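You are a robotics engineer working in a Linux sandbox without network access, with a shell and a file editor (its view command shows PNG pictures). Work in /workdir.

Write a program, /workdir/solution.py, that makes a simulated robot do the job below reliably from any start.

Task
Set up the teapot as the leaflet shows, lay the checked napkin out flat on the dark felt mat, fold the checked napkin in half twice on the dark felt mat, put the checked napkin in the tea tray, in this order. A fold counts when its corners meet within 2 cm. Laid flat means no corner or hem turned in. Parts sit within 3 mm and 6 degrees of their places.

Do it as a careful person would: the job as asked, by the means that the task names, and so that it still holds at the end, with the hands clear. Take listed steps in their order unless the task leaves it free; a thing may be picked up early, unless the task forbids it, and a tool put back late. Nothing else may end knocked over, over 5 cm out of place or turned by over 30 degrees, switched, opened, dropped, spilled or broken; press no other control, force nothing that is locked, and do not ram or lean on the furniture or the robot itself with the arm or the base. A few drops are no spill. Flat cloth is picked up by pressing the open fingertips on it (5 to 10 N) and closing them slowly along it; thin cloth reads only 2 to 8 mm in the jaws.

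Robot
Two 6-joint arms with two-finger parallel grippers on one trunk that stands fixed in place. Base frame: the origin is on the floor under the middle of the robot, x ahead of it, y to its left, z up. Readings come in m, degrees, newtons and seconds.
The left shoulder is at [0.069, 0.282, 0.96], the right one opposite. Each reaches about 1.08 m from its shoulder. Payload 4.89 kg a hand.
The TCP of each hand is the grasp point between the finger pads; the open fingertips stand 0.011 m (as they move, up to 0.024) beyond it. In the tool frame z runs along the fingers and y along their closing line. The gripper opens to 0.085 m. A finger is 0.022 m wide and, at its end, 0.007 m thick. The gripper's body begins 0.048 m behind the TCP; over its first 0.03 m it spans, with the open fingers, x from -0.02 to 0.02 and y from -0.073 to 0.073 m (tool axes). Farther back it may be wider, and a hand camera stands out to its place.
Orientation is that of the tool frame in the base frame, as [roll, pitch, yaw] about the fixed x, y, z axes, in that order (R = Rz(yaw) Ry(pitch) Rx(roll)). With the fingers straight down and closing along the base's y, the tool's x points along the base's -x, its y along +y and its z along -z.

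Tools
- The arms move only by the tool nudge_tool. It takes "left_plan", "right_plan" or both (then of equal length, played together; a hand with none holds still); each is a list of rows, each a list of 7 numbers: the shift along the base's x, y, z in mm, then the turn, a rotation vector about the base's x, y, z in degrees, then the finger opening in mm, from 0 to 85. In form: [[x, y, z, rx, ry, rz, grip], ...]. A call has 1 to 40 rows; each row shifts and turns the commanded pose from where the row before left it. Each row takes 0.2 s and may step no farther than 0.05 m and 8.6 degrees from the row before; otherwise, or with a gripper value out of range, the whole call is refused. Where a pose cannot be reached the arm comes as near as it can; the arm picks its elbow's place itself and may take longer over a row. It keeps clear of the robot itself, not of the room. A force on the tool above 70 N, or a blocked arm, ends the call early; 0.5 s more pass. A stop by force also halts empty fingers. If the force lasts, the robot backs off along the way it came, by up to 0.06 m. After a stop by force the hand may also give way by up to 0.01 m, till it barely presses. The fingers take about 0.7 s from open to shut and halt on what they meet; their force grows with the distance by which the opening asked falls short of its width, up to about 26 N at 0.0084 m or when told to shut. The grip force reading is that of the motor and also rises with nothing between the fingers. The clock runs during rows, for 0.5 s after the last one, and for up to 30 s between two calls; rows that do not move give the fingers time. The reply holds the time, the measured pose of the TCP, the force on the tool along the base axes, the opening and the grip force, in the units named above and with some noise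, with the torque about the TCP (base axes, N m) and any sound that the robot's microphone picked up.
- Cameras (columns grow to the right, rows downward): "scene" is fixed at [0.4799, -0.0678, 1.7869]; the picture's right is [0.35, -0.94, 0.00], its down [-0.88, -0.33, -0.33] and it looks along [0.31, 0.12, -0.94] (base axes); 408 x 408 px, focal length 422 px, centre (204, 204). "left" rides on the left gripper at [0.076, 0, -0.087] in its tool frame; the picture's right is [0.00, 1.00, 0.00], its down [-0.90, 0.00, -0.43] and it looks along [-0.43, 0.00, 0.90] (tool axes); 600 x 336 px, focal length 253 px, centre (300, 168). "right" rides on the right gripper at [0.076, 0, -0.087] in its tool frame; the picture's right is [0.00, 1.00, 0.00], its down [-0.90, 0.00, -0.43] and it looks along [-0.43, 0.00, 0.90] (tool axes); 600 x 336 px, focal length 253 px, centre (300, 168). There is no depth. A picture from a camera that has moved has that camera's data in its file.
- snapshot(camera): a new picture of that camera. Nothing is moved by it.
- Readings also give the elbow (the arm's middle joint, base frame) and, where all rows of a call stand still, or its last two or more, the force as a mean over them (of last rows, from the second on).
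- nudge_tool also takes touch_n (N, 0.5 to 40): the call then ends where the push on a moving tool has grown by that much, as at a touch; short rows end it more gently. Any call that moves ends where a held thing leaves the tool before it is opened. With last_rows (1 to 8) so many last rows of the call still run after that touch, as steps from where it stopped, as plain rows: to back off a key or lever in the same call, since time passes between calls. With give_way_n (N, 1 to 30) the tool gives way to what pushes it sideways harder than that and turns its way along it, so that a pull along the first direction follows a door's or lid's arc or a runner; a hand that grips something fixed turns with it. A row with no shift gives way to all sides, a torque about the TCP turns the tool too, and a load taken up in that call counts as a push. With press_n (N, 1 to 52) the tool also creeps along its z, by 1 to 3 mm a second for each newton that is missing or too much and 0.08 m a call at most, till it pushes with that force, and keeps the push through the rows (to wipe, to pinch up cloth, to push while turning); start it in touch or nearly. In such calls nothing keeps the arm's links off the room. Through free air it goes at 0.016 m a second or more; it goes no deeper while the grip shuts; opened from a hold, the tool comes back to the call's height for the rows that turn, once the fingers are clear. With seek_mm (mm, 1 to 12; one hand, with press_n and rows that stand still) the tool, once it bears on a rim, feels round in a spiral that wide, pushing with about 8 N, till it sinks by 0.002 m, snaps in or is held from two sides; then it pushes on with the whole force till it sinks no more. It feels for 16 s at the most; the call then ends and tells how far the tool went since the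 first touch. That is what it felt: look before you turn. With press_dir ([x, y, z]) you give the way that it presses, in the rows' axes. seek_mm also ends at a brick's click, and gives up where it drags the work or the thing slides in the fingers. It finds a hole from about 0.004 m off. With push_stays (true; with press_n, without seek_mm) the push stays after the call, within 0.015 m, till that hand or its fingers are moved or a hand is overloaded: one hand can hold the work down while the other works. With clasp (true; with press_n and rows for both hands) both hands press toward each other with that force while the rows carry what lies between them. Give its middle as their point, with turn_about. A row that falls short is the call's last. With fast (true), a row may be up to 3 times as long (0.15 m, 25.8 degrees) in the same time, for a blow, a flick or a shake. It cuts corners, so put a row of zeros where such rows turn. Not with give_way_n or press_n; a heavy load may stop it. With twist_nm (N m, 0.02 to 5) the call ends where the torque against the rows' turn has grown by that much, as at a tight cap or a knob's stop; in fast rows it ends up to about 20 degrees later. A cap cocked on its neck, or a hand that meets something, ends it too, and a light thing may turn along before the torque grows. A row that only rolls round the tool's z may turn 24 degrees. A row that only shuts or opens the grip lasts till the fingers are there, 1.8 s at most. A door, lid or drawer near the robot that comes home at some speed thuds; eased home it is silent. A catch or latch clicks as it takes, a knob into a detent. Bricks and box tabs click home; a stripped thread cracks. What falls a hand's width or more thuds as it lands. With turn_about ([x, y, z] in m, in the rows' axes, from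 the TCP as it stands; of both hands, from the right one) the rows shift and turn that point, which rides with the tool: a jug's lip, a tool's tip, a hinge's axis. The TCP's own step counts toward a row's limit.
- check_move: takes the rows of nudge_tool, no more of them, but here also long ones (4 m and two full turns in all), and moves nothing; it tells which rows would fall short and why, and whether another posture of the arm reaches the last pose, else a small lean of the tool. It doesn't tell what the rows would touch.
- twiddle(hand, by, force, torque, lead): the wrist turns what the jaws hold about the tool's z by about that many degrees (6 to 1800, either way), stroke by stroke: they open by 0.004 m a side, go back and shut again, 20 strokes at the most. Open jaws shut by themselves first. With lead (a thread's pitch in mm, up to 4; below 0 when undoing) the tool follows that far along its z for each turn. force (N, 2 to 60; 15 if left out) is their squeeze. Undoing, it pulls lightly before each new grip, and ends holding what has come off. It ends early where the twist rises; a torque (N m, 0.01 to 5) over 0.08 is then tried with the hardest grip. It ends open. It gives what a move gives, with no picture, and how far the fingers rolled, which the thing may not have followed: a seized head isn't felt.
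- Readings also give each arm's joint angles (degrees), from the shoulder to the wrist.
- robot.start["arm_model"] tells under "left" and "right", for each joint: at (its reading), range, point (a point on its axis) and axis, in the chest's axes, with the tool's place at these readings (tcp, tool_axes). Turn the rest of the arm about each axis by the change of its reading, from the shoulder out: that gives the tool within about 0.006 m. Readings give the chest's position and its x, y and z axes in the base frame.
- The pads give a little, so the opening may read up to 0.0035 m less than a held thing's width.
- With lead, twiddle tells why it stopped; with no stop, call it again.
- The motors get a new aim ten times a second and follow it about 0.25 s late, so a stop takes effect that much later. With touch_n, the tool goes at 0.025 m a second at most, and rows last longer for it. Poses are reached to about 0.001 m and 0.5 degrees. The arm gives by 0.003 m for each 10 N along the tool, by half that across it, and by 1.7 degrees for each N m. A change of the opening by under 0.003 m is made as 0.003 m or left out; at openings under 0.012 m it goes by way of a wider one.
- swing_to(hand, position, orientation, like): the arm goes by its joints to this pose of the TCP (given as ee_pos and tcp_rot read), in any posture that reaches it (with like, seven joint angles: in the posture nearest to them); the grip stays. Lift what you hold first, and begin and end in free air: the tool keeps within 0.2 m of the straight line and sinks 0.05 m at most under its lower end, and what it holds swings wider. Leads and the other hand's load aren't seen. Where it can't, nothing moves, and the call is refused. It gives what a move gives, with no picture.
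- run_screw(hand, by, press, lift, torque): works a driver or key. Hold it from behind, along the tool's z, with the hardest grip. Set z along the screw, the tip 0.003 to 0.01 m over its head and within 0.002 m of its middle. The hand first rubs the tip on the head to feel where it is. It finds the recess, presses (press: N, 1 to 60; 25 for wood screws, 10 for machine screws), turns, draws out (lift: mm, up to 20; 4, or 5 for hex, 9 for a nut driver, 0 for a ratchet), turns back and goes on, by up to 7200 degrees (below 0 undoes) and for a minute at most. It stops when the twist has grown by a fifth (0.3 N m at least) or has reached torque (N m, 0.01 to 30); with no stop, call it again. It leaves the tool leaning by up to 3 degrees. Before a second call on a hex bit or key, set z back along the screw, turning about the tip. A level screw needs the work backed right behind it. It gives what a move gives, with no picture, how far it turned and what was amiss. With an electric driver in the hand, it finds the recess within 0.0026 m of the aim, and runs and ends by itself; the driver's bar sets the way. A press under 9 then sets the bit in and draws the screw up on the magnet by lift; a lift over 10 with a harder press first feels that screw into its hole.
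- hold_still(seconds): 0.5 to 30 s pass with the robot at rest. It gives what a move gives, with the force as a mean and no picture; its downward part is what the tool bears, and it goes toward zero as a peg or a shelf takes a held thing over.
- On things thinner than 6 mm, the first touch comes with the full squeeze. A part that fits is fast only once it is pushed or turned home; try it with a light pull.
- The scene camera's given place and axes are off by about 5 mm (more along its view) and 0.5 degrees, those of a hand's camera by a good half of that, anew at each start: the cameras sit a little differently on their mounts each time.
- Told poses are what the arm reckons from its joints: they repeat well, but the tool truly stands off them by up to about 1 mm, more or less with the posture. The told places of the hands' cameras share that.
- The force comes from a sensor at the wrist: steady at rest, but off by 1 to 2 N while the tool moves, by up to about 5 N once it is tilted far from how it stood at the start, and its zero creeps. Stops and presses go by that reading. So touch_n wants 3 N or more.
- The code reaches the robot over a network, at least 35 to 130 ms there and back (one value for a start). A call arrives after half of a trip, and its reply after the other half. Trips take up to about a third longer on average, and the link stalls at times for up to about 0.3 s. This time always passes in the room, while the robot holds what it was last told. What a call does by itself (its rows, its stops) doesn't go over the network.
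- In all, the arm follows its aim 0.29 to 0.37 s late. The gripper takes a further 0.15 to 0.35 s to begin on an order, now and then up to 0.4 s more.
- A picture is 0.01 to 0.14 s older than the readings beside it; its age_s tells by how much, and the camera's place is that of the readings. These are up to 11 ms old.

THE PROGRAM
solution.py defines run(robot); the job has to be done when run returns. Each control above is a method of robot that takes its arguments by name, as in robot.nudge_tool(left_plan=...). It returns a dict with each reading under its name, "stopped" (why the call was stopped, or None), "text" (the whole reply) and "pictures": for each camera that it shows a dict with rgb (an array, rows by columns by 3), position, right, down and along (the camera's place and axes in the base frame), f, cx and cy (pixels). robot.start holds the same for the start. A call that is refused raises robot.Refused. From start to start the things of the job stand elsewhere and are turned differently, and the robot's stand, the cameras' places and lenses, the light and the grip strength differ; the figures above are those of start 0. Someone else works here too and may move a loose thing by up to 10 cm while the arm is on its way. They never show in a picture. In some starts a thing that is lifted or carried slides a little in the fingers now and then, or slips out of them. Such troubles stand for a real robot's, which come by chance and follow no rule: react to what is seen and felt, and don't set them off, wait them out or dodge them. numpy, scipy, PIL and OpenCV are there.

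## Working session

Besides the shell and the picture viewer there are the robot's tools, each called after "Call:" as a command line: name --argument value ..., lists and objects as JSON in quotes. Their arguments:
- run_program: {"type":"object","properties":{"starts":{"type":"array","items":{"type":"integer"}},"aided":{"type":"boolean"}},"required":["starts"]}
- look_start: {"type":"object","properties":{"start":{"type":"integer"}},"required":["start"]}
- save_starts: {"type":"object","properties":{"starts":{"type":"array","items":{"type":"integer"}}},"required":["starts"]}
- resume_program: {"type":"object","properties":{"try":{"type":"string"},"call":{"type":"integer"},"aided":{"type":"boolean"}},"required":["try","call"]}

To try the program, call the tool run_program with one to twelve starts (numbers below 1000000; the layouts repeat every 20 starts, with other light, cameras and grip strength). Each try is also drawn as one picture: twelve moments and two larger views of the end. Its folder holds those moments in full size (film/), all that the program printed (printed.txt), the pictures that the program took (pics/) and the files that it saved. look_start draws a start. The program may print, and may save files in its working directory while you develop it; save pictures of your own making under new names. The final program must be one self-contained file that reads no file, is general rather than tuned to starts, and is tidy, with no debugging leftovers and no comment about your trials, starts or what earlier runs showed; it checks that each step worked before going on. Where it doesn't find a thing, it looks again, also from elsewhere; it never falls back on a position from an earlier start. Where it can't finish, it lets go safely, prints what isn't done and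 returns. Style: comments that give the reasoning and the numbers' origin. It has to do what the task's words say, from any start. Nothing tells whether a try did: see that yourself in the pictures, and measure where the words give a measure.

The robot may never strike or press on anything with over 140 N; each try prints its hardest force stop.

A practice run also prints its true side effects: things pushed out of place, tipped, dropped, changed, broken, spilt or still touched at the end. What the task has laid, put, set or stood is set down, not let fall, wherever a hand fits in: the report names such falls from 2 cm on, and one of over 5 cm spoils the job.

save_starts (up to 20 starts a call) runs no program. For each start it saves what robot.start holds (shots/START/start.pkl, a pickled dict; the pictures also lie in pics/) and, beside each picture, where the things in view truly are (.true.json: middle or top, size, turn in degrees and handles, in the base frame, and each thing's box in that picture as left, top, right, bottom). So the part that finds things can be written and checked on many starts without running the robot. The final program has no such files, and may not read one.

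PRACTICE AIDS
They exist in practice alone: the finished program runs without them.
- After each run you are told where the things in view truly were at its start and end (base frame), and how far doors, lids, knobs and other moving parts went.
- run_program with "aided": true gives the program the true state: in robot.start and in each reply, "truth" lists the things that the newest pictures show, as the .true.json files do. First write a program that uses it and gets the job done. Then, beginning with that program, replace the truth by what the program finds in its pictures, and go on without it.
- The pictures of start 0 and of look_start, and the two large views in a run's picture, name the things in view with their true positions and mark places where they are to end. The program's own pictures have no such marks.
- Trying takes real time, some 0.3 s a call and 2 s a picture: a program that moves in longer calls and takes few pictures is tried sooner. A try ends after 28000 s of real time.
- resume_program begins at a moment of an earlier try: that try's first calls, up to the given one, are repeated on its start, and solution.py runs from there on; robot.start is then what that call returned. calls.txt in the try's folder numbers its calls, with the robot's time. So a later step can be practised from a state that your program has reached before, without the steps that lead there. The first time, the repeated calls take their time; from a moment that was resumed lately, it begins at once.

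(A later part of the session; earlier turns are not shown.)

```bash
cd /workdir/dev; cat p3_table.py p4_tea.py
```

```text
# ---------------------------------------------------------------- what stands where

PARTS = (GLASS, TEALIGHT, CROSS, POT, INFUSER, LID)  # in the leaflet's order


def note(*words):
    print(*words)


class Table:
    """Knows where things stand, finds them again, and moves the hands safely among them."""

    def __init__(self, rig):
        self.rig = rig
        self.place = {}                      # thing -> its pose when last seen
        self.level = {}                      # hand -> height of the felt as that arm reckons it
        self.scene_shift = np.zeros(3)       # what the scene camera's findings are off by
        self.front = 0.0                     # x of the table's near edge

    # -- surveying

    def parked(self, hand):
        """Beside and in front of the table, out of the scene camera's sight lines."""
        return tool((hand.base[0] + 0.36, hand.base[1] + hand.side * 0.03, hand.base[2] + 0.05))

    def park(self, *hands):
        for hand in hands or self.rig.hands:
            if np.linalg.norm(hand.pose.p - self.parked(hand).p) > 0.02:
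                self.travel(hand, self.parked(hand))

    def scene(self):
        view = self.rig.scene()
        view.camera = view.camera.moved(self.scene_shift)
        return view

    def survey(self):
        """Calibrates the cameras and finds mat, tray, warmer and the loose parts."""
        rig = self.rig
        rig.go({hand: [self.parked(hand)] for hand in rig.hands})
        view = self.scene()
        found = MAT.candidates(view, (0.5, -0.6), (1.1, 0.6), TABLE + MAT_THICK * MM, 1)
        if not found or found[0][1] < 0.3:
            raise Stuck("the felt mat is not to be seen")
        rough = MAT.fit(view, found[0][0], (10, 10, 0, 0, 0, 5))[0]
        rig.cast = colour_cast(view, rough)
        for hand in rig.hands:
            self.place[MAT] = self.calibrate(hand, rough)
        self.scene_shift = at(self.place[MAT].p - rough.p, 0)
        self.front = self.place[MAT].p[0] - (MAT_HALF + 35) * MM
        view = self.scene()
        middle = self.place[MAT].p
        found = TRAY.candidates(view, middle - (0.3, 0.7, 0), middle + (0.3, 0.7, 0), TABLE, 1)
        if not found or found[0][1] < 0.3:
            raise Stuck("the tea tray is not to be seen")
        self.place[TRAY] = TRAY.fit(view, found[0][0], (10, 10, 0, 0, 0, 5))[0]
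        for thing in (WARMER, *PARTS):
            self.spot(thing, view)

    def calibrate(self, hand, mat):
        """Looks at the mat from two sides: the fingers tell the camera's mount, the mat's
        edges (a 36 cm square) its place and height, the felt the colour cast."""
        pictures = [self.rig.robot.start["pictures"][hand.name]]
        for yaw, back, lean in ((-20, 0.12, 0), (-50, 0.17, 15)):
            hand.go(tool(mat.p - back * toward(hand.side * yaw) + 0.24 * UP, hand.side * yaw, lean), rest=1)
            pictures.append(hand.picture())
        hand.go(self.parked(hand))
        mount, share = camera_on_tool(pictures)
        if share > 0.5:
            hand.mount = mount
        views = [hand.view(picture) for picture in pictures[1:]]
        # The scene camera may be 2 cm off, and the tray's edge runs that near the mat's.
        fits = [max((MAT.fit(view, mat.moved(shift), (15, 15, 5, 0, 0, 3), reaches=(12, 8, 4, 2, 1.5, 1.5))
                     for shift in shifts_within(18, 18, 0, step=18)), key=lambda fit: fit[1])[0] for view in views]
        mat = upright(np.mean([fit.p for fit in fits], axis=0), fits[0].yaw)
        hand.cast = colour_cast(views[0], mat)
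        self.level[hand] = mat.p[2]
        note("cal", hand.name, share, mount.p - CAMERA.p, [f.p for f in fits], hand.cast)
        return mat

    def ground(self, xy, hand=None):
        """Height of what lies under xy: felt, tray or bare table."""
        felt = self.level[hand or self.rig.right]
        if np.all(np.abs(self.place[TRAY].into(at(xy, 0))[:2]) < TRAY_INSIDE * MM):
            return felt + (TRAY_FLOOR - MAT_THICK) * MM
        if np.all(np.abs(self.place[MAT].into(at(xy, 0))[:2]) < MAT_HALF * MM):
            return felt
        return felt - MAT_THICK * MM

    def spot(self, thing, view):
        """Looks for a thing in a scene picture, first where it last was. Tells whether it was found."""
        middle, last = self.place[MAT].p, self.place.get(thing)
        # Wood is as warm as amber glass, and the leaflet's drawings are as blue as the warmer.
        least = 0.7 if thing is GLASS else 0.45
        if last:
            for pose, score in thing.candidates(view, last.p - 0.008, last.p + 0.008, middle[2], 1):
                if score > least and abs(wrap(pose.yaw - last.yaw, 90 if thing is CROSS else 180)) * thing.turns < 10:
                    return True
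        for pose, score in thing.candidates(view, middle - (0.25, 0.65, 0), middle + (0.25, 0.6, 0), middle[2], 8):
            if score > least and (thing is not WARMER or self.ground(pose.p) > self.ground(middle)):
                self.place[thing] = upright(at(pose.p, self.ground(pose.p)), pose.yaw)
                return True
        return False

    def others(self, thing):
        return [(other, pose) for other, pose in self.place.items() if other is not thing and other.solid.any()]

    def measure(self, thing, view, near, radius, z=None):
        """The thing's exact pose in a hand's picture, searched within `radius` of `near`, or None."""
        best, best_share = None, 0.55
        for rough, score in thing.candidates(view, near - radius, near + radius, near[2] if z is None else z, 3):
            if score < 0.2 or best_share > 0.75:
                break
            for flip in (0, 180) if thing is POT else (0,):  # from afar, spout and handle look alike
                pose, share = thing.fit(view, upright(rough.p, rough.yaw + flip), (5, 5, 2, 3, 3, 5 * thing.turns),
                                        self.others(thing), reaches=(6, 4, 2.5, 1.5, 1.5))
                if share > best_share:
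                    best, best_share = pose, share
        note("measure", thing.name, None if best is None else (best.p, best.yaw, best.tilt), best_share)
        return best

    def refit(self, thing, view, poses):
        """The exact pose of a thing that stands about as one of the poses does, or None."""
        pose, share = thing.seek(view, poses, (2, 2, 2, 3, 3, 3 * thing.turns), self.others(thing))
        note("refit", thing.name, (pose.p - poses[0].p) / MM, turn_of(pose.R @ poses[0].R.T), share)
        return pose if share > 0.45 else None

    def search(self, thing):
        """Looks the table over with the hands' cameras for a part that the scene camera does not show."""
        middle = self.place[MAT].p
        for hand, aside in ((self.rig.right, 0.0), (self.rig.right, -0.28), (self.rig.left, 0.12), (self.rig.left, 0.35)):
            for ahead in (-0.1, 0.08):
                spot = middle + (ahead, aside, 0)
                self.travel(hand, tool(spot + (-0.05, 0, 0.17), 0, 5))
                view = hand.view()
                pose = self.measure(thing, view, spot, 0.2, self.ground(spot, hand))
                if pose:
                    self.place[thing] = pose
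                    return
            self.park(hand)
        raise Stuck(f"the {thing.name} is not to be found")

    # -- keeping clear

    def posts(self, skip=()):
        return np.concatenate([thing.posts_at(pose) for thing, pose in self.place.items() if thing not in skip])

    def clearance(self, points, posts):
        """Least distance from the points to the posts, or to the leaflet that leans back
        from about 8 cm behind the mat."""
        middle = self.place[MAT].p
        leaflet = middle[0] + (MAT_HALF + 70) * MM + 0.4 * (points[:, 2] - middle[2]) - points[:, 0]
        low, high = points.min(0) - 0.1, points.max(0) + 0.1
        posts = posts[np.all((posts[:, :2] > low[:2]) & (posts[:, :2] < high[:2]), axis=1)]
        gaps = np.maximum(np.linalg.norm(points[:, None, :2] - posts[:, :2], axis=2) - posts[:, 2],
                          points[:, None, 2] - posts[:, 3])
        return min(gaps.min(initial=0.1), leaflet.min())

    def route(self, start, via, goal, points, posts, margin):
        """Poses from start by way of `via` to goal, each raised as far as the posts ask, and those raises."""
        run = np.cumsum([0, apart(start.p, via), apart(via, goal.p) + 1e-6])
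        shares = np.linspace(0, 1, int(max(run[2] / 0.015, swept_angle(start, goal) / 6, abs(start.p[2] - goal.p[2]) / 0.02)) + 2)
        poses = between(start, goal, shares)
        raises = []
        for pose, share in zip(poses, shares):
            pose.p[:2] = [np.interp(share * run[2], run, corners) for corners in zip(start.p[:2], via, goal.p[:2])]
            spots = pose.out(points)
            near = posts[np.linalg.norm(posts[:, :2] - pose.p[:2], axis=1) < 0.2 + posts[:, 2]]
            over = np.linalg.norm(spots[:, None, :2] - near[:, :2], axis=2) < near[:, 2] + margin
            raises.append((near[:, 3] + 0.6 * margin - spots[:, 2:])[over].max(initial=0))
        # The arm rounds corners, so it climbs two steps early and not much steeper than 45 degrees.
        steps = np.abs(np.subtract.outer(*[np.arange(len(poses))] * 2))
        raises = (np.array(raises) - 0.02 * np.maximum(steps - 1, 0)).max(1)
        return [pose.raised(height) for pose, height in zip(poses, raises)], raises

    def travel(self, hand, goal, load=None, skip=(), land=True):
        """Goes to `goal` over or round what stands about; without `land` it stays above what is there.

        A load (points in the tool frame) goes by the lowest way, so that it does not fall far
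        if it slips, and slowly over things: stretching out at 0.1 m/s, the arm sags by up to 1 cm.
        Returns why the move stopped early, or None.
        """
        start, posts, points = hand.pose, self.posts(skip), gripper_points(hand.opening)
        vias, margin, speed = [start.p[:2]], 25 * MM, 0.22
        if load is not None:
            points, margin, speed = np.concatenate([points, load]), 22 * MM, 0.08
            middle, way = (start.p + goal.p) / 2, goal.p - start.p
            vias += [(middle + along * way + aside * unit(np.cross(UP, way)))[:2]
                     for along in (-0.5, -0.25, 0, 0.25, 0.5) for aside in (-0.18, -0.12, -0.06, 0.06, 0.12, 0.18)]

        def cost(route):
            poses, raises = route
            lengths = np.linalg.norm(np.diff([pose.p for pose in poses], axis=0), axis=1)
            beyond = min(pose.p[0] for pose in poses) < min(start.p[0], goal.p[0], self.front + 0.04) - 0.01
            return lengths @ (1 + (raises[1:] / 0.025) ** 2) + 10 * beyond + 10 * (not hand.reaches(*poses, spare=0))

        poses, raises = min((self.route(start, via, goal, points, posts, margin) for via in vias), key=cost)
        legs = [[poses[0]]] * bool(raises[0] > 3 * MM) + [poses[1:]] + [[goal]] * bool(land and raises[-1] > 0)
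        for leg in legs:
            stopped = hand.go(*leg, speed=0.05 if load is not None and raises.any() else speed)
            if stopped:
                return stopped
        return None


# ---------------------------------------------------------------- setting up the teapot

class Step:
    """One panel of the leaflet. Lengths in mm.

    on, seat: what the part goes on and how far above that its foot ends; entry: how far above
    the seat it first meets an edge; width: what the jaws read on it; tips: how far above its
    foot the lowest corner of the fingertips goes; lean: the most that the tool may lean at the
    seat; turns: the turns against the warmer that are right, if it is not round.
    """

    def __init__(self, on, seat, entry, width, tips, lean, turns=None):
        self.on, self.seat, self.entry, self.width = on, seat * MM, entry * MM, width
        self.tips, self.lean, self.turns = tips * MM, lean, turns


STEPS = {GLASS: Step(WARMER, seat=6, entry=3, width=46.8, tips=4.5, lean=20),
         TEALIGHT: Step(GLASS, seat=3, entry=10, width=38, tips=8, lean=20),
         CROSS: Step(WARMER, seat=35.5, entry=8.5, width=4, tips=3, lean=25, turns=(0, 90, 180, 270)),
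         POT: Step(WARMER, seat=49.5, entry=0.5, width=6.5, tips=70.5, lean=15, turns=(-90,)),
         INFUSER: Step(POT, seat=25.5, entry=50.5, width=55, tips=49.5, lean=25),
         LID: Step(INFUSER, seat=53, entry=7, width=17, tips=16.5, lean=25)}
PLAY = 16.0        # the jaws open this much wider than the part, mm
LOOK = 55 * MM     # a picture from this far back shows the whole part clear of the fingers
CARRY = 10 * MM    # how high things are carried where the way is free


class Grasp:
    """A way to take a part: the tool's pose in the part's frame."""

    def __init__(self, thing, pose, yaw, lean, side=0):
        step = STEPS[thing]
        self.thing, self.yaw, self.lean, self.side = thing, yaw, lean, side
        point = (step.tips + 11 * MM * abs(np.sin(np.radians(lean))) * (thing is not POT)) * UP
        if thing is CROSS:  # by one arm, clear of the two that cross it
            point = point - 22 * MM * toward(yaw) * (-1 if lean < 0 else 1)
        if thing is POT:  # the belly is wider than the jaws, so by the rim, one finger inside
            point = point + 26.3 * MM * side * toward(yaw + 90)
        level = upright(pose.p, pose.yaw)
        self.tool = level.inverse() @ tips_at(pose.p + point, step.width, yaw, lean)

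    def at(self, pose):
        return upright(pose.p, pose.yaw) @ self.tool

    def again(self, pose, planned):
        """The same grasp on the part as it was measured from close by."""
        turn = wrap(pose.yaw - planned.yaw, 90) if self.thing is CROSS else 0
        return Grasp(self.thing, pose, self.yaw + turn, self.lean, self.side)


def backed(pose, distance=LOOK):
    return pose.moved(-distance * pose.R[:, 2])


def about(pose):
    """The pose and those near it where a part may have caught on an edge."""
    return [pose.moved(shift) for shift in shifts_within(4.5, 4.5, 9, step=1.5) if shift[2] > -4 * MM]


def outline_points(thing):
    """Points round a thing's foot, for carrying it clear of others."""
    return np.concatenate([circle(r / MM, 0, 12 if r > 15 * MM else 4) + (x, y, 0) for x, y, r, _ in thing.posts])


class TeaSet:
    """Builds the set up in the leaflet's order. Only the right arm reaches the warmer."""

    def __init__(self, table):
        self.table, self.rig, self.place = table, table.rig, table.place
        self.seated = [WARMER]

    def set_up(self):
        self.measure_warmer()
        for thing in PARTS:
            for _ in range(10):  # a part takes one move, or up to three with relays; the rest are second tries
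                if self.move(*self.approach(thing)):
                    self.seated.append(thing)
                    break
            else:
                raise Stuck(f"the {thing.name} is not in its place")
        self.table.park()

    def overlook(self, point, aside=0):
< truncated lines 290-301 >
...ough = self.place[WARMER]
        for aside in (0, 25, -25):
            view = self.overlook(rough.p + 0.05 * UP, aside)
            found = self.table.measure(WARMER, view, rough.p, 0.03)
            if found:
                # The notches, found by trying them all round, say how the cross and the spout lie.
                points, tangents = segments(WARMER.bars, 3)
                turns = [upright(found.p, yaw) for yaw in np.arange(-45, 45, 1.0)]
                scores = [view.edge_strength(*view.normals(turn.out(points)[None], tangents @ turn.R.T), 0.7).mean()
                          for turn in turns]
                self.place[WARMER] = WARMER.fit(view, turns[int(np.argmax(scores))], (2, 2, 2, 0, 0, 1), reaches=(2, 1.5, 1.5))[0]
                note("warmer", self.place[WARMER].p, self.place[WARMER].yaw, np.sort(scores)[[-1, -8]])
                return
        raise Stuck("the warmer is not to be made out")

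    def seat(self, thing, turn=0.0):
        step = STEPS[thing]
        return upright(self.place[step.on].p + step.seat * UP, self.place[WARMER].yaw + turn)

    def sits(self, thing, pose):
        """Within 2 mm and 4 degrees, which leaves 1 mm and 2 degrees for the error of measuring.
        Heights are measured less well, but a part that has caught on an edge stands 3 mm higher or more."""
        seat, turns = self.seat(thing), STEPS[thing].turns
        askew = min(abs(wrap(pose.yaw - seat.yaw - turn)) for turn in turns) if turns else 0
        note("sits", thing.name, (pose.p - seat.p) / MM, askew, pose.tilt)
        return apart(pose.p, seat.p) < 2 * MM and -4 * MM < pose.p[2] - seat.p[2] < 2.5 * MM and max(askew, pose.tilt) < 4

    # -- planning

    def grasps(self, thing, hand, without=None):
        """The grasps that this hand reaches with room to spare, the best first."""
        pose = self.place[thing]
        step, azimuth = STEPS[thing], heading(pose.p - hand.base)
        yaws = wrap(pose.yaw + np.arange(0, 360, 90)) if thing is CROSS else wrap(azimuth + np.arange(-150, 151, 15))
        points = gripper_points(step.width + PLAY)
        skip = [thing, without] + [other for other in self.seated if other is not WARMER or thing not in (GLASS, TEALIGHT)]
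        posts, ground = self.table.posts(skip), self.table.ground(pose.p, hand)
        found = []
        for yaw, lean, side in itertools.product(yaws, range(0, 41, 5), (1, -1) if thing is POT else (0,)):
            # Leaning only serves the reach, so it is always away from the robot.
            lean *= 1 if abs(wrap(yaw - azimuth)) <= 90 else -1
            grasp = Grasp(thing, pose, yaw, lean, side)
            goal = grasp.at(pose)
            if hand.reaches(goal, goal.raised(0.02), backed(goal)) and abs(lean) <= (30 if thing is POT else 40):
                room = min(self.table.clearance(tool_pose.out(points), posts) for tool_pose in (goal, backed(goal, LOOK / 2)))
                if room > 3 * MM and goal.out(points[-27:])[:, 2].min() > ground + 10 * MM:
                    found.append((abs(lean) / 10 + abs(wrap(yaw - azimuth)) / 60 + 3 * ramp(room, 20 * MM, 0), grasp))
        return [grasp for _, grasp in sorted(found, key=lambda pair: pair[0])]

    def way_in(self, grasp):
        """The part's pose in its seat with which the right arm gets it there in this grasp, or None."""
        hand, thing = self.rig.right, grasp.thing
        step = STEPS[thing]
        if abs(grasp.lean) > step.lean:
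            return None
        turns = step.turns
        if turns is None:
            ahead = heading(self.seat(thing).p - hand.base) - yaw_and_swing(grasp.tool)[0] - self.place[WARMER].yaw
            turns = [ahead] if grasp.lean >= 0 else [ahead + 150, ahead - 150]
        for turn in turns:
            goal = grasp.at(self.seat(thing, turn))
            if hand.reaches(goal, goal.raised(step.entry + 0.01), goal.raised(0.035), spare=8 * MM):
                return self.seat(thing, turn)
        return None

    def relay(self, thing, wanted):
        """(hand, grasp, place): the shortest move of a part to a free place on the mat that `wanted` likes."""
        pose, posts, points = self.place[thing], self.table.posts([thing]), gripper_points(STEPS[thing].width + PLAY)
        options = [(hand, grasp) for hand in self.rig.hands for grasp in self.grasps(thing, hand)[:4]]
        steps = np.arange(-0.12, 0.121, 0.02)
        spots = [self.place[MAT].out((x, y, 0)) for x in steps for y in steps]
        for spot in sorted(spots, key=lambda spot: apart(spot, pose.p)) if options else ():
            for turn in (0, 45, -45) if thing is POT else (0,):
                goal = upright(spot, pose.yaw + turn)
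                if self.table.clearance(goal.out(outline_points(thing)), posts) < 20 * MM or not wanted(goal):
                    continue
                for hand, grasp in sorted(options, key=lambda option: abs(option[1].lean)):
                    goal = upright(at(spot, self.table.level[hand]), goal.yaw)
                    held = grasp.at(goal)
                    if hand.reaches(held, backed(held)) and self.table.clearance(held.out(points), posts) > 10 * MM:
                        return hand, grasp, goal
        return None

    def plan(self, thing):
        """The next move for this part: into its seat, else nearer, else a neighbour out of the way."""
        pose, right = self.place[thing], self.rig.right
        for grasp in self.grasps(thing, right):
            seat = self.way_in(grasp)
            if seat:
                return right, grasp, seat
        move = self.relay(thing, lambda goal: apart(goal.p, right.base) < 0.87 and apart(goal.p, pose.p) > 0.03)
        others = [other for other in PARTS if other is not thing and other in self.place and other not in self.seated]
        for other in sorted(others, key=lambda other: apart(self.place[other].p, pose.p))[:2]:
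            if move:
                break
            points = gripper_points(STEPS[thing].width + PLAY)
            needs = [grasp.at(pose).out(points) for hand in self.rig.hands for grasp in self.grasps(thing, hand, other)[:6]]
            move = self.relay(other, lambda goal: any(self.table.clearance(need, other.posts_at(goal)) > 15 * MM
                                                      for need in needs))
        if not move:
            raise Stuck(f"no hand gets at the {thing.name}")
        return move

    # -- doing

    def find_loose(self):
        """Finds the parts that are still to go in anew: someone may have moved them."""
        self.table.park()
        view = self.table.scene()
        for thing in PARTS:
            if thing not in self.seated and not self.on_warmer(thing) and not self.table.spot(thing, view):
                self.place.pop(thing, None)

    def on_warmer(self, thing):
        return thing in self.place and apart(self.place[thing].p, self.place[WARMER].p) < 0.04

    def approach(self, thing):
        """Plans the next move and brings the hand to where it sees the part lie as planned."""
        for attempt in range(8):
            if not self.on_warmer(thing) and (attempt == 0 or thing not in self.place):
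                self.find_loose()
            if thing not in self.place:
                self.table.search(thing)
            hand, grasp, goal = self.plan(thing)
            part, planned = grasp.thing, self.place[grasp.thing]
            self.table.park(*(other for other in self.rig.hands if other is not hand))
            hand.set_grip(STEPS[part].width + PLAY)
            self.table.travel(hand, backed(grasp.at(planned)))
            view = hand.view()
            if self.on_warmer(part):
                pose = self.table.refit(part, view, about(planned))
            else:
                pose = self.table.measure(part, view, planned.p, 0.025, self.table.ground(planned.p, hand))
            if pose is None:
                del self.place[part]
                self.place.pop(thing, None)
                continue
            self.place[part] = pose
            turn = wrap(pose.yaw - planned.yaw, 90 if part is CROSS else 360) * part.turns
            if apart(pose.p, planned.p) < 10 * MM and abs(turn) < 10:
                return hand, grasp.again(pose, planned), goal
        raise Stuck(f"the {thing.name} is not to be found")

    def holds(self, hand, thing):
        """The pads give by up to 3.5 mm; empty jaws go on to 9 mm under the width, or shut."""
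        width = STEPS[thing].width
        return max(width - 5, 1.5) < hand.opening < width + 4

    def let_go(self, hand, thing):
        hand.set_grip(STEPS[thing].width + 12)
        hand.go(backed(hand.pose, 0.02), speed=0.05)
        hand.go(backed(hand.pose, LOOK - 0.02), speed=0.1, rest=1)

    def in_hand(self, view, thing, held):
        """The part's pose in the tool frame; it shifts as the jaws close, and may slide or swing later.
        The jaws hide so much of the cross that it looks the same swung by 20 degrees. The pot
        hangs by one side of its rim, so it can also sag sideways."""
        swings = (0,) if thing is CROSS else (0, -5, 5, -10, 10, -15, 15, -20, 20)
        sags = (0, -3, 3, -6, 6, -9, 9) if thing is POT else (0,)
        grip = Pose((0, 0, tip_reach(view.opening) - 4 * MM))
        pose = self.table.refit(thing, view, [view.gripper @ grip @ Pose(shift, turned((sag, swing, 0))) @ grip.inverse() @ held
                                              for sag in sags for swing in swings for shift in shifts_within(9, 0, 9, step=1.5)])
        return held if pose is None else view.gripper.inverse() @ pose

    def follow(self, view, thing, pose):
        """The warmer and the pot stand loose. Measures the upper one anew, past the part that is
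        held at `pose`, and lets what sits on it shift along."""
        base = POT if POT in self.seated else WARMER
        old, spread = self.place[base], (2, 2, 0, 0, 0, 2 * (CROSS not in self.seated))  # the cross hides the notches
        others = [(other, self.place[other]) for other in self.seated if other is not base] + [(thing, pose)]
        poses = [upright(old.p + shift, old.yaw + turn * spread[5])
                 for turn in (0, -2, 2, -4, 4) for shift in shifts_within(15, 15, 0, step=1.5)]
        new, share = base.seek(view, poses, spread, others)
        if share < 0.55:
            for far, _ in base.candidates(view, old.p - 0.12, old.p + 0.12, old.p[2], 1):
                new, share = base.seek(view, [near.moved(far.p - old.p) for near in poses], spread, others)
        note("follow", base.name, (new.p - old.p) / MM, new.yaw - old.yaw, share)
        if share > 0.55 and (apart(new.p, old.p) > 0.8 * MM or abs(wrap(new.yaw - old.yaw)) > 0.6):  # else it is noise
            for other in self.seated[self.seated.index(base):]:
                self.place[other] = new @ upright(old.p, old.yaw).inverse() @ self.place[other]

    def move(self, hand, grasp, goal):
        """Takes a part and puts it at `goal`. Tells whether it then sits in its seat."""
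        thing, step = grasp.thing, STEPS[grasp.thing]
        into_seat = apart(goal.p, self.place[WARMER].p) < 0.02
        start = grasp.at(self.place[thing])
        hand.go(backed(start, 0.02), speed=0.1)
        hand.settle(backed(start, 0.02), within=0.5 * MM)
        if not hand.go(start, touch_n=5):
            hand.set_grip(step.width - 9)  # 9 mm short gives the full squeeze
        note("take", thing.name, hand.name, grasp.yaw, grasp.lean, hand.opening, self.rig.reading["stopped"])
        if not self.holds(hand, thing):
            self.let_go(hand, thing)
            return False

        # A steep grip on the pot's rim does not last, so on the mat the pot only skims the felt.
        lift = 3 * MM if thing is POT and not into_seat else CARRY
        hand.go(start.raised(lift), speed=0.04, rest=1)
        held = self.in_hand(hand.view(), thing, grasp.tool.inverse())
        over = grasp.at(goal).raised(lift)
        self.table.travel(hand, over, held.out(outline_points(thing)), skip=[thing], land=not into_seat)
        if self.holds(hand, thing):
            if into_seat:
                held = self.insert(hand, thing, held, goal.yaw - self.place[WARMER].yaw)
            else:
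                hand.go(over.raised(-lift - 3 * MM), speed=0.01, touch_n=4)
        arrived = self.holds(hand, thing)
        last = hand.pose @ held
        self.let_go(hand, thing)
        if arrived and not into_seat:
            self.place[thing] = upright(last.p, last.yaw)
            return False
        pose = self.on_seat(hand, thing, upright(last.p, last.yaw) if arrived else goal) if apart(last.p, goal.p) < 0.03 else None
        if pose is None:
            del self.place[thing]
            return False
        self.place[thing] = pose
        return into_seat and self.sits(thing, pose)

    def on_seat(self, hand, thing, near):
        """Measures a part that has just been let go at about this pose; None if it is not there."""
        if thing is POT:  # end on, as the hand sees it, spout and handle look much alike
            return self.table.measure(thing, self.overlook(near.p + 0.085 * UP), near.p, 0.03)
        view = hand.view()
        return self.table.refit(thing, view, about(near)) or self.table.measure(thing, view, near.p, 0.03)

    def insert(self, hand, thing, held, turn):
        """Lowers the held part into its seat; where it meets an edge it tries a little to each side.
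        Returns the part's pose in the tool frame."""
        step, gaps = STEPS[thing], {}
        for aside in (0, 0), (0, 0), (1.2, 0), (-1.2, 0), (0, 1.2), (0, -1.2), None:
            view = hand.view()
            held = self.in_hand(view, thing, held)
            self.follow(view, thing, view.gripper @ held)
            seat = self.seat(thing, turn).moved(at(aside or min(gaps, key=gaps.get), 0) * MM)
            # A part that has swung in the jaws is held level as far as the arm reaches; its seat does the rest.
            swing = turn_of(hand.pose.R @ held.R @ upright(seat.p, (hand.pose @ held).yaw).R.T)
            goals = [Pose(seat.p, turned(share * swing) @ seat.R) @ held.inverse() for share in (0, 0.25, 0.5, 0.75, 1)]
            goal = max(goals, key=lambda goal: min(hand.slack(goal), hand.slack(goal.raised(step.entry)), 4 * MM))
            above = goal.raised(step.entry + 4 * MM)
            hand.go(above.raised(max(0, hand.pose.p[2] - above.p[2])), above, speed=0.04)
            hand.settle(above)
            hand.go(goal.raised(-3 * MM), speed=0.01, touch_n=4)
            gaps[aside] = hand.pose.p[2] - goal.p[2]
            note("insert", thing.name, "gap", gaps[aside] / MM, "tilt", (hand.pose @ held).tilt, "slack", hand.slack(above))
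            # Heights are known to about 2 mm. The pot has no edge to meet.
            if gaps[aside] < np.clip(step.entry / 2, 2 * MM, 4.3 * MM) or thing is POT or not aside or not self.holds(hand, thing):
                return held
            hand.go(above, speed=0.03, rest=1)
```

```bash
cd /workdir/dev; cat p2_things.py; cat dbg.py e8.py e9.py cy.py
```

```text
# ---------------------------------------------------------------- the things and how to find them
# Sizes are in mm, measured in calibrated close-ups. A thing's frame has its origin in the
# middle of its foot and z up; the pot's x runs toward its handle.

def circle(radius, z, count=24):
    angle = np.arange(count) * 2 * np.pi / count
    return np.c_[radius * np.cos(angle), radius * np.sin(angle), np.full(count, z)] * MM


def rectangle(half_x, half_y, z):
    corners = np.array([(half_x, half_y, z), (-half_x, half_y, z), (-half_x, -half_y, z), (half_x, -half_y, z)])
    return np.stack([corners, np.roll(corners, -1, axis=0)], 1) * MM


def resampled(line, step):
    line = np.array(line, float)
    run = np.r_[0, np.cumsum(np.linalg.norm(np.diff(line, axis=0), axis=1))]
    return np.stack([np.interp(np.arange(step / 2, run[-1], step), run, column) for column in line.T], 1)


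def curve(corners):
    """A smooth (r, z) line through the corners, in steps of 0.05 mm."""
    r, z = np.array(corners, float).T
    heights = np.arange(z[0], z[-1], 0.05)
    return np.c_[CubicSpline(z, r)(heights), heights]


class Thing:
    """The shape and colours of something rigid.

    section: its cut through the axis as (r, z) corners; rings: circular edges (r, z);
    flanks: curved sides as (r, z) lines from the bottom up; tubes: (x, z, radius) lines;
    bars: straight edges; probes: (points, colour, wanted) for the rough search;
    posts: (x, y, radius, top) cylinders that enclose it, for clearance checks.
    """

    def __init__(self, name, probes, posts=(), section=None, rings=(), flanks=(), tubes=(), bars=None,
                 yaws=(0.0,), grid=3.0):
        self.name, self.probes, self.rings, self.bars, self.yaws = name, probes, rings, bars, yaws
        self.grid, self.posts = grid * MM, np.array(posts).reshape(-1, 4) * MM
        self.flanks = [curve(flank) * MM for flank in flanks]
        self.tubes = [resampled(tube, 3.5) * MM for tube in tubes]
        self.solid = np.zeros((200, 140), np.uint8)  # half-millimetre cells, z by r
        if section is not None:
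            cv2.fillPoly(self.solid, [np.round(np.array(section) * 2).astype(np.int32)], 1)
            self.solid = cv2.erode(self.solid, np.ones((3, 3)))
        self.turns = len(yaws) > 1

    def posts_at(self, pose):
        feet = pose.out(self.posts[:, :3] * (1, 1, 0))
        return np.c_[feet[:, :2], self.posts[:, 2], feet[:, 2] + self.posts[:, 3]]

    def blocks(self, points, eye):
        """Which points this thing hides from the eye, all in its own frame."""
        way = points[:, None] + unit(eye - points)[:, None] * np.arange(2, 120, 1.5)[:, None] * MM
        r, z = np.hypot(way[..., 0], way[..., 1]) * 2 / MM, way[..., 2] * 2 / MM
        inside = (z >= 0) & (self.solid[np.clip(z, 0, 199).astype(int), np.minimum(r, 139).astype(int)] > 0)
        for tube in self.tubes:
            for x, height, radius in tube[::2]:
                inside |= np.linalg.norm(way - (x, 0, height), axis=-1) < radius - 1 * MM
        return inside.any(1)

    def edges(self, eye):
        """Points and tangents of the edges and silhouettes that face the eye, in its own frame."""
        found = [] if self.bars is None else [segments(self.bars, int(np.clip(apart(*self.bars[0]) / (4 * MM), 4, 40)))]
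        for radius, z in self.rings:
            points = circle(radius, z, 48)
            found.append((points, unit(np.cross(UP, points))))
        for flank in self.flanks:
            dr, dz = unit(np.gradient(flank, axis=0)).T
            cosine = (flank[:, 0] + dr * (eye[2] - flank[:, 1]) / np.maximum(dz, 1e-3)) / apart(eye, (0, 0))
            real = np.abs(cosine) < 1
            for side in (1, -1) if real.any() else ():
                angle = np.radians(heading(eye)) + side * np.arccos(cosine[real])
                out = np.c_[np.cos(angle), np.sin(angle), 0 * angle]
                points = out * flank[real, :1] + UP * flank[real, 1:]
                tangents = unit(np.cross(out * dz[real, None] - UP * dr[real, None], eye - points))
                run = np.r_[0, np.cumsum(np.linalg.norm(np.diff(points, axis=0), axis=1))]
                spaced = np.unique(run // (3 * MM), return_index=True)[1]
                found.append((points[spaced], tangents[spaced]))
        for tube in self.tubes:
            middle = np.c_[tube[:, 0], 0 * tube[:, 0], tube[:, 1]]
            along = unit(np.gradient(middle, axis=0))
            found += [(middle + side * tube[:, 2:] * unit(np.cross(along, eye - middle)), along) for side in (1, -1)]
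        points, tangents = map(np.concatenate, zip(*found))
        seen = ~self.blocks(points, eye)
        return points[seen], tangents[seen]

    def outline(self, view, pose, others):
        """The edges that show in a picture; `others` are (thing, pose) pairs that may hide some."""
        points, tangents = self.edges(pose.into(view.camera.p))
        seen = view.shows(pose.out(points))
        for thing, place in others:
            seen &= ~thing.blocks(place.into(pose.out(points)), place.into(view.camera.p))
        return points[seen], tangents[seen]

    def fit(self, view, pose, spread, others=(), reaches=(4, 2.5, 1.5, 1.5)):
        """The highlight along a glazed tube passes for its edge, so several turns are tried."""
        turns = (0, -4, 4, -8, 8) if self.tubes and spread[5] else (0,)
        return max((fit_pose(view, lambda now: self.outline(view, now, others), pose @ upright((0, 0, 0), turn), spread, reaches)
                    for turn in turns), key=lambda fit: fit[1])

    def seek(self, view, poses, spread, others=()):
        """Fits from the first of the poses and, if that leaves doubt, from those others that
        have the most edges under them. Returns the best pose and its share, as fit_pose does."""
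        best, best_share = self.fit(view, poses[0], spread, others)
        points, tangents = self.outline(view, poses[0], others)
        if best_share < 0.85 and len(points):
            spots, along = np.array([(pose.out(points), tangents @ pose.R.T) for pose in poses]).swapaxes(0, 1)
            for index in np.argsort(-view.edge_strength(*view.normals(spots, along), 1.0).mean(1))[:24:4]:
                pose, share = self.fit(view, poses[index], spread, others)
                if share > best_share + 0.06:
                    best, best_share = pose, share
        return best, best_share

    def likeness(self, view, places, R):
        """0 to 1 for each of the places: how well the colours there fit this thing."""
        score = np.ones(len(places))
        for points, colour, wanted in self.probes:
            alive = np.flatnonzero(score > 0.08)
            score[score <= 0.08] = 0
            if len(alive):
                spots = places[alive, None] + points @ R.T
                if colour == "edge":
                    pixels, normals = view.normals(spots, np.cross(UP, points) @ R.T / MM / 25)
                    share = ramp(view.edge_strength(pixels, normals, 1.0).mean(1), 0.0, 0.6)
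                else:
                    share = view.sample(view.colour(colour), view.pixel(spots)).mean(1)
                score[alive] *= share if wanted else 1 - share
        return score

    def candidates(self, view, low, high, z, count=4):
        """The likeliest upright poses with the foot at height z, between the corners low and high."""
        x, y = np.meshgrid(np.arange(low[0], high[0], self.grid), np.arange(low[1], high[1], self.grid))
        places = np.c_[x.ravel(), y.ravel(), np.full(x.size, z)]
        first, colour, _ = self.probes[0]  # the first probe does not depend on the turn: a quick sieve
        places = places[view.sample(view.colour(colour), view.pixel(places[:, None] + first)).mean(1) > 0.3]
        scores = np.array([self.likeness(view, places, turned(yaw * UP)) for yaw in self.yaws])
        found = []
        while len(found) < count and scores.size and scores.max() > 0:
            turn, place = np.unravel_index(scores.argmax(), scores.shape)
            found.append((upright(places[place], self.yaws[turn]), scores.max()))
            scores[:, np.linalg.norm(places - places[place], axis=1) < 15 * MM] = 0
        return found


def all_round(points):
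    """The points and their copies at each quarter turn."""
    return np.concatenate([np.array(points) @ turned(yaw * UP).T for yaw in (0, 90, 180, 270)]) * MM


def spokes(radii, z, beside=0.0):
    """Points along the four arms of the cross, or that far beside them."""
    return all_round([(r, side * beside, z) for r in radii for side in ((1, -1) if beside else (0,))])


def line_points(*points):
    return np.array(points, float) * MM


WARMER = Thing("warmer",
               probes=[(circle(53, 44, 12), "blue", True), (circle(25, 30, 12), "blue", True),
                       (circle(80, 20), "blue", False), (circle(56, 44), "edge", True)],
               section=[(0, 0), (56, 0), (56, 44), (50, 44), (50, 6), (0, 6)], rings=[(55.9, 44), (49.8, 44)],
               flanks=[[(55.9, 6), (55.9, 42)]],
               bars=all_round([[(50.3, y, 44), (55.3, y, 44)] for y in (3.7, -3.7)]),  # the notches
               posts=[(*circle(53, 0, 48)[k, :2] / MM, 4, 44) for k in range(48)])
GLASS = Thing("tealight glass",
              probes=[(circle(14, 11, 8), "warm", True), (circle(21, 12, 16), "warm", True),
                      (circle(40, 6, 8)[::2], "white", False), (circle(23.4, 12), "edge", True)],
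              section=[(0, 0), (22, 0), (23.4, 2), (23.4, 13), (20.5, 13), (20.5, 3), (0, 3)],
              rings=[(23.4, 13), (20.5, 13), (23.4, 2.2), (20.5, 2.6)], flanks=[[(23.4, 2), (23.4, 13)]],
              posts=[(0, 0, 23.5, 13)])
TEALIGHT = Thing("tealight",
                 probes=[(circle(7, 16, 6), "white", True), (circle(15, 16, 12), "white", True),
                         (circle(27, 16, 16), "white", False), (circle(19, 16), "edge", True)],
                 section=[(0, 0), (19, 0), (19, 16), (0, 16)], rings=[(19, 16), (19, 0.5)],
                 flanks=[[(19, 1), (19, 15)]], posts=[(0, 0, 19, 16)])
CROSS = Thing("warmer cross",
              probes=[(circle(1, 14, 3), "line", True), (spokes((12, 20, 28), 14), "line", True),
                      (spokes((38, 46, 55), 14), "line", True), (spokes((22, 45), 14, 12), "line", False),
                      (spokes((72,), 14), "line", False)],
              bars=all_round([*([(6, y, 14), (59, y, 14)] for y in (2, -2)), [(60, -1, 14), (60, 1, 14)]]),
              posts=[(*p[:2] / MM, 5, 14) for p in spokes(range(0, 57, 8), 0)], yaws=np.arange(0, 90, 4.0), grid=2.0)
POT_SIDE = [(31.5, 2.4), (42.5, 8.4), (46.5, 16.4), (49.3, 27.4), (48.4, 38.4), (45.4, 50.4), (37.3, 62.4)]
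POT = Thing("teapot",
            probes=[(circle(38, 62, 12), "blue", True), (circle(14, 76, 8), "blue", False),
                    (circle(25, 76), "edge", True), (circle(110, 40, 12), "blue", False),
                    (line_points((58, 0, 60), (66, 0, 60), (74, 0, 58), (80, 0, 45)), "blue", True),
                    (line_points((-60, 0, 32), (-68, 0, 42), (-75, 0, 56), (-81, 0, 66)), "blue", True),
                    (line_points((68, 16, 60), (68, -16, 60), (-72, 18, 48), (-72, -18, 48)), "blue", False)],
            section=[(0, 0), *POT_SIDE, (30, 69), (28, 76), (25, 76), (25, 68), (45, 40), (40, 8), (0, 4)],
            rings=[(25, 76)], flanks=[POT_SIDE],
            tubes=[[(46, 58.2, 5.6), (66.8, 60.3, 5.6), (74.7, 56.6, 5.6), (78.4, 50.6, 5.6), (79.4, 35.9, 5.6),
                    (74.8, 26.5, 5.6), (69.8, 24, 5.6), (52, 20.9, 5.6)],
                   [(-53.4, 26.8, 9.1), (-66.2, 34.6, 7.8), (-69.5, 40.4, 7.2), (-73.7, 57.1, 5.8), (-83.8, 69.7, 4.9)]],
            posts=[(0, 0, 50, 50), (0, 0, 44, 62), (0, 0, 32, 76), (55, 0, 7, 65), (67, 0, 7, 65), (79, 0, 7, 62),
                   (-58, 0, 10, 42), (-70, 0, 8, 60), (-81, 0, 7, 75)], yaws=np.arange(0, 360, 6.0))
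INFUSER = Thing("tea infuser",
                probes=[(circle(24.5, 60, 12), "grey", True), (circle(12, 60, 8), "grey", True),
                        (circle(24.5, 60), "line", True), (circle(27.5, 60), "edge", True),
                        (circle(21.7, 60), "edge", True), (circle(38, 60, 12), "blue", False)],
                section=[(0, 0), (21, 0), (23.8, 3), (23.8, 50), (27.5, 50.5), (27.5, 60), (21.7, 60), (21.7, 4), (0, 4)],
                rings=[(27.5, 60.2), (21.7, 60.2), (27.5, 50.5), (23.8, 3)], flanks=[[(23.8, 4), (23.8, 48)]],
                posts=[(0, 0, 27.5, 60)], grid=2.0)
LID = Thing("teapot lid",
            probes=[(circle(10, 20, 6), "blue", True), (circle(22, 12, 12), "blue", True),
                    (circle(38, 10, 16), "blue", False), (circle(28, 10), "edge", True)],
            section=[(0, 0), (20, 0), (20, 6), (28, 7), (28, 10.3), (6.5, 16), (8.5, 28), (7, 33), (0, 33)],
            rings=[(28, 10.3)], flanks=[[(6.6, 17), (8.6, 27), (8.2, 31)]], posts=[(0, 0, 28, 14), (0, 0, 9, 33)])

MAT_HALF, MAT_THICK = 180.0, 3.0
MAT = Thing("felt mat",
            probes=[(circle(120, 0, 12), "felt", True), (segments(rectangle(168, 168, 0), 8)[0], "felt", True),
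                    (segments(rectangle(192, 192, 0), 8)[0], "felt", False)],
            bars=rectangle(MAT_HALF, MAT_HALF, 0), yaws=np.arange(-45, 45, 5.0), grid=8.0)
TRAY_FLOOR, TRAY_INSIDE = 6.0, np.array([186.0, 111.0])
TRAY = Thing("tea tray",
             probes=[(circle(60, 6, 12), "warm", True), (segments(rectangle(185, 110, 24), 8)[0], "warm", True),
                     (segments(rectangle(215, 138, 10), 8)[0], "warm", False)],
             bars=rectangle(194, 119, 21), yaws=np.arange(-90, 90, 5.0), grid=8.0,
             posts=[(*p[:2] / MM, 7, 24) for p in segments(rectangle(190, 115, 0), 36)[0]])


def colour_cast(view, mat):
    """The tint that a camera gives the grey felt."""
    x, y = np.meshgrid(*[np.linspace(-0.16, 0.16, 25)] * 2)
    points = mat.out(np.c_[x.ravel(), y.ravel(), 0 * x.ravel()])
    pixels = view.pixel(points[view.shows(points)])[None]
    return tuple(float(np.median(view.sample(tint, pixels))) + old for tint, old in zip(view.tint(), view.cast))


np.set_printoptions(suppress=True, precision=4, linewidth=200)
def truth_of(reply):
    out = {}
    for t in reply.get("truth") or []:
        out.setdefault(t["name"] + ("_top" if "top" in t else ""), t)
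    return out
def shot(rig, cam, name):
    r = rig.robot.snapshot(camera=cam)
    cv2.imwrite(f"{name}.png", r["pictures"][cam]["rgb"][:, :, ::-1])
    import pickle
    r["last"] = {k: v for k, v in rig.reading.items() if k != "pictures"}
    pickle.dump(r, open(f"{name}.pkl", "wb"))
    return r
def state(hand, label=""):
    r = hand.rig.reading
    n = hand.name
    print(label, n, "p", hand.pose.p, "F", r[n + "_contact_force"], "T", r[n + "_ft_torque"], "w %.1f" % hand.opening, "gf", r[n + "_gripper_force"], r.get("stopped"), "t", r["time_s"])
def note(*words):
    def f(w):
        if isinstance(w, (float, np.floating)): return round(float(w), 3)
        if isinstance(w, tuple): return " ".join(str(f(x)) for x in w)
        return w
    print(*[f(w) for w in words])
def save_state(table, name="state.pkl"):
    import pickle
    rig = table.rig
    pickle.dump(dict(start=rig.robot.start if not hasattr(rig, "start0") else rig.start0, cast=rig.cast,
                     hands={h.name: (h.mount.p, h.mount.R, h.cast, table.level[h], h.grip) for h in rig.hands},
                     place={t.name: (p.p, p.R) for t, p in table.place.items()}, shift=table.scene_shift, front=table.front), open(name, "wb"))
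def load_state(robot, path):
    import pickle
    d = pickle.load(open(path, "rb"))
    class Stub: start = d["start"]
    rig = Rig(Stub); rig.robot = robot; rig.start0 = d["start"]; rig.cast = d["cast"]
    rig.reading = robot.hold_still(seconds=0.5)
    table = Table(rig)
    for h in rig.hands:
        p, R, h.cast, table.level[h], h.grip = d["hands"][h.name]; h.mount = Pose(p, R)
    things = {t.name: t for t in (MAT, TRAY, WARMER, *PARTS)}
    table.place.update({things[n]: Pose(*v) for n, v in d["place"].items()})
    table.scene_shift, table.front = d["shift"], d["front"]
    return table
def nap(rig, label, cam="scene"):
    r = shot(rig, cam, label)
    t = truth_of(r).get("checked napkin")
    print(label, None if t is None else {k: v for k, v in t.items() if k not in ("name", "box", "corners")})
    return t
_seen = [0]
_RIG = []
_snap0 = Hand.picture
def _picture(self):
    r = self.rig.robot.snapshot(camera=self.name); _RIG[:] = [r, self.rig]
    return r["pictures"][self.name]
Hand.picture = _picture
def seen(label, sh):
    import pickle
    _seen[0] += 1; name = "%02d%s" % (_seen[0], label)
    r, rig = _RIG
    t = truth_of(r).get("checked napkin")
    v = sh.view; c = sh.middle if sh.found and label != "close" else at(sh.low + np.array(sh.mask.shape) * MM / 2, sh.z)
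    half = 200 if label != "close" else 100; sc = 200 / half
    s = np.arange(-half, half, 1 / sc) * MM
    X, Y = np.meshgrid(-s, -s, indexing="ij")
    im = v.sample(v.rgb, v.pixel(np.dstack([c[0] + X, c[1] + Y, 0 * X + sh.z])))[:, :, ::-1].copy()
    def px(q): return (int((c[1] - q[1] + half * MM) / MM * sc), int((c[0] - q[0] + half * MM) / MM * sc))
    if sh.found:
        for p, cut in zip(sh.outline[::3], sh.cut[::3]): cv2.circle(im, px(p), 0, (0, 0, 255) if cut else (255, 255, 0), -1)
        for k in sh.corners():
            col = (0, 255, 0) if k.true else (0, 255, 255)
            cv2.line(im, px(k.p), px(k.p - 0.015 * k.inward), col, 2 if k.true else 1)
            if k.score > 0.4: cv2.putText(im, "%d" % (k.score * 100), px(k.p - 0.02 * k.inward + (0, 0.015, 0)), 0, 0.45, col, 1)
    if t and "own_corners" in t:
        K = np.array(t["own_corners"])
        for k, p in enumerate(K):
            q = v.on_level(v.pixel(p), sh.z); cv2.circle(im, px(q), 7, (255, 0, 0), 1); cv2.putText(im, str(k), px(q + (-0.012, -0.008, 0)), 0, 0.4, (255, 0, 0), 1)
        D = np.linalg.norm(K[:, None] - K, axis=2) / MM
        print(name, "t", rig.reading["time_s"], "open", t["lies_open"], "top", t["top_z"], "K", (K * 1000).round().astype(int).tolist(), "near", np.sort(D, 1)[:, 1].max().round(), "all", D.max().round())
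    cv2.imwrite(name + ".png", im)
    pickle.dump(dict(rgb=v.rgb, f=v.f, c=v.centre, cam=(v.camera.p, v.camera.R), grip=None if v.gripper is None else (v.gripper.p, v.gripper.R), opening=v.opening, cast=v.cast, low=sh.low, shape=sh.mask.shape, z=sh.z, t=t), open(name + ".pkl", "wb"))

def snap(label, *cams):
    rig = _RIG[1]
    for cam in cams or ("scene",):
        _seen[0] += 1; name = "%02d%s" % (_seen[0], label)
        r = rig.robot.snapshot(camera=cam)
        im = r["pictures"][cam]["rgb"][:, :, ::-1]
        if cam == "scene": im = cv2.resize(im[90:330, 70:310], (400, 400), interpolation=cv2.INTER_CUBIC)
        else: im = im[::-1, ::-1][:, 100:500]
        cv2.imwrite(name + ".png", im)
        t = truth_of(r).get("checked napkin")
        if t and "own_corners" in t and cam == (cams or ("scene",))[0]:
            print(name, "t", rig.reading["time_s"], "open", t["lies_open"], "K", (np.array(t["own_corners"]) * 1000).round().astype(int).tolist(), "tips", [(tips(h) * 1000).round().astype(int).tolist() for h in rig.hands], "w", [round(h.opening, 1) for h in rig.hands])
import builtins, sys
_log = open("log.txt", "w") if __name__ != "lib" and "lib" not in sys.modules else sys.stdout
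def print(*a, **k):
    builtins.print(*a, file=_log, flush=True)
    if a and str(a[0]).startswith(("TEA DONE", "ALL DONE", "STUCK", "starting on", "Traceback")): builtins.print(*a)
class TimeUp(Exception): pass
_nudge = Rig.nudge
LIMIT = 1100
def _limited(self, plans, **o):
    if self.reading["time_s"] > LIMIT: raise TimeUp()
    return _nudge(self, plans, **o)
Rig.nudge = _limited
def run(robot):
    import traceback
    rig = Rig(robot); table = Table(rig)
    try:
        table.survey()
        TeaSet(table).set_up()
        save_state(table)
        print("TEA DONE", rig.reading["time_s"])
        Napkin(table).finish()
        print("ALL DONE", rig.reading["time_s"])
        table.park()
    except (Stuck, TimeUp) as e:
        print("STUCK", repr(e))
    except Exception:
        print(traceback.format_exc())
RUN = "069_start18"
def run(robot):
    import traceback
    table, rig, L, R, n = begin(robot, RUN)
    try:
        middle = n.mat.p + (-0.02, 0.02 - 0.05 * n.mat.p[1], 0)
        n.drape(middle, n.slant)
        sheet = n.folded(middle, NAPKIN, NAPKIN / 2, 0.36)
    except (Stuck, Setback) as e:
        print("STUCK", repr(e))
    except Exception:
        print(traceback.format_exc())
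def begin(robot, run):
    table = load_state(robot, "/workdir/runs/%s/state.pkl" % run); rig = table.rig
    for h in rig.hands: h.grip = min(85, round(h.opening)) if h.opening > 6 else 0
    _RIG[:] = [None, rig]
    return table, rig, rig.left, rig.right, Napkin(table)
def K(rig):
    return np.array(truth_of(rig.robot.snapshot(camera="scene"))["checked napkin"]["own_corners"])
```

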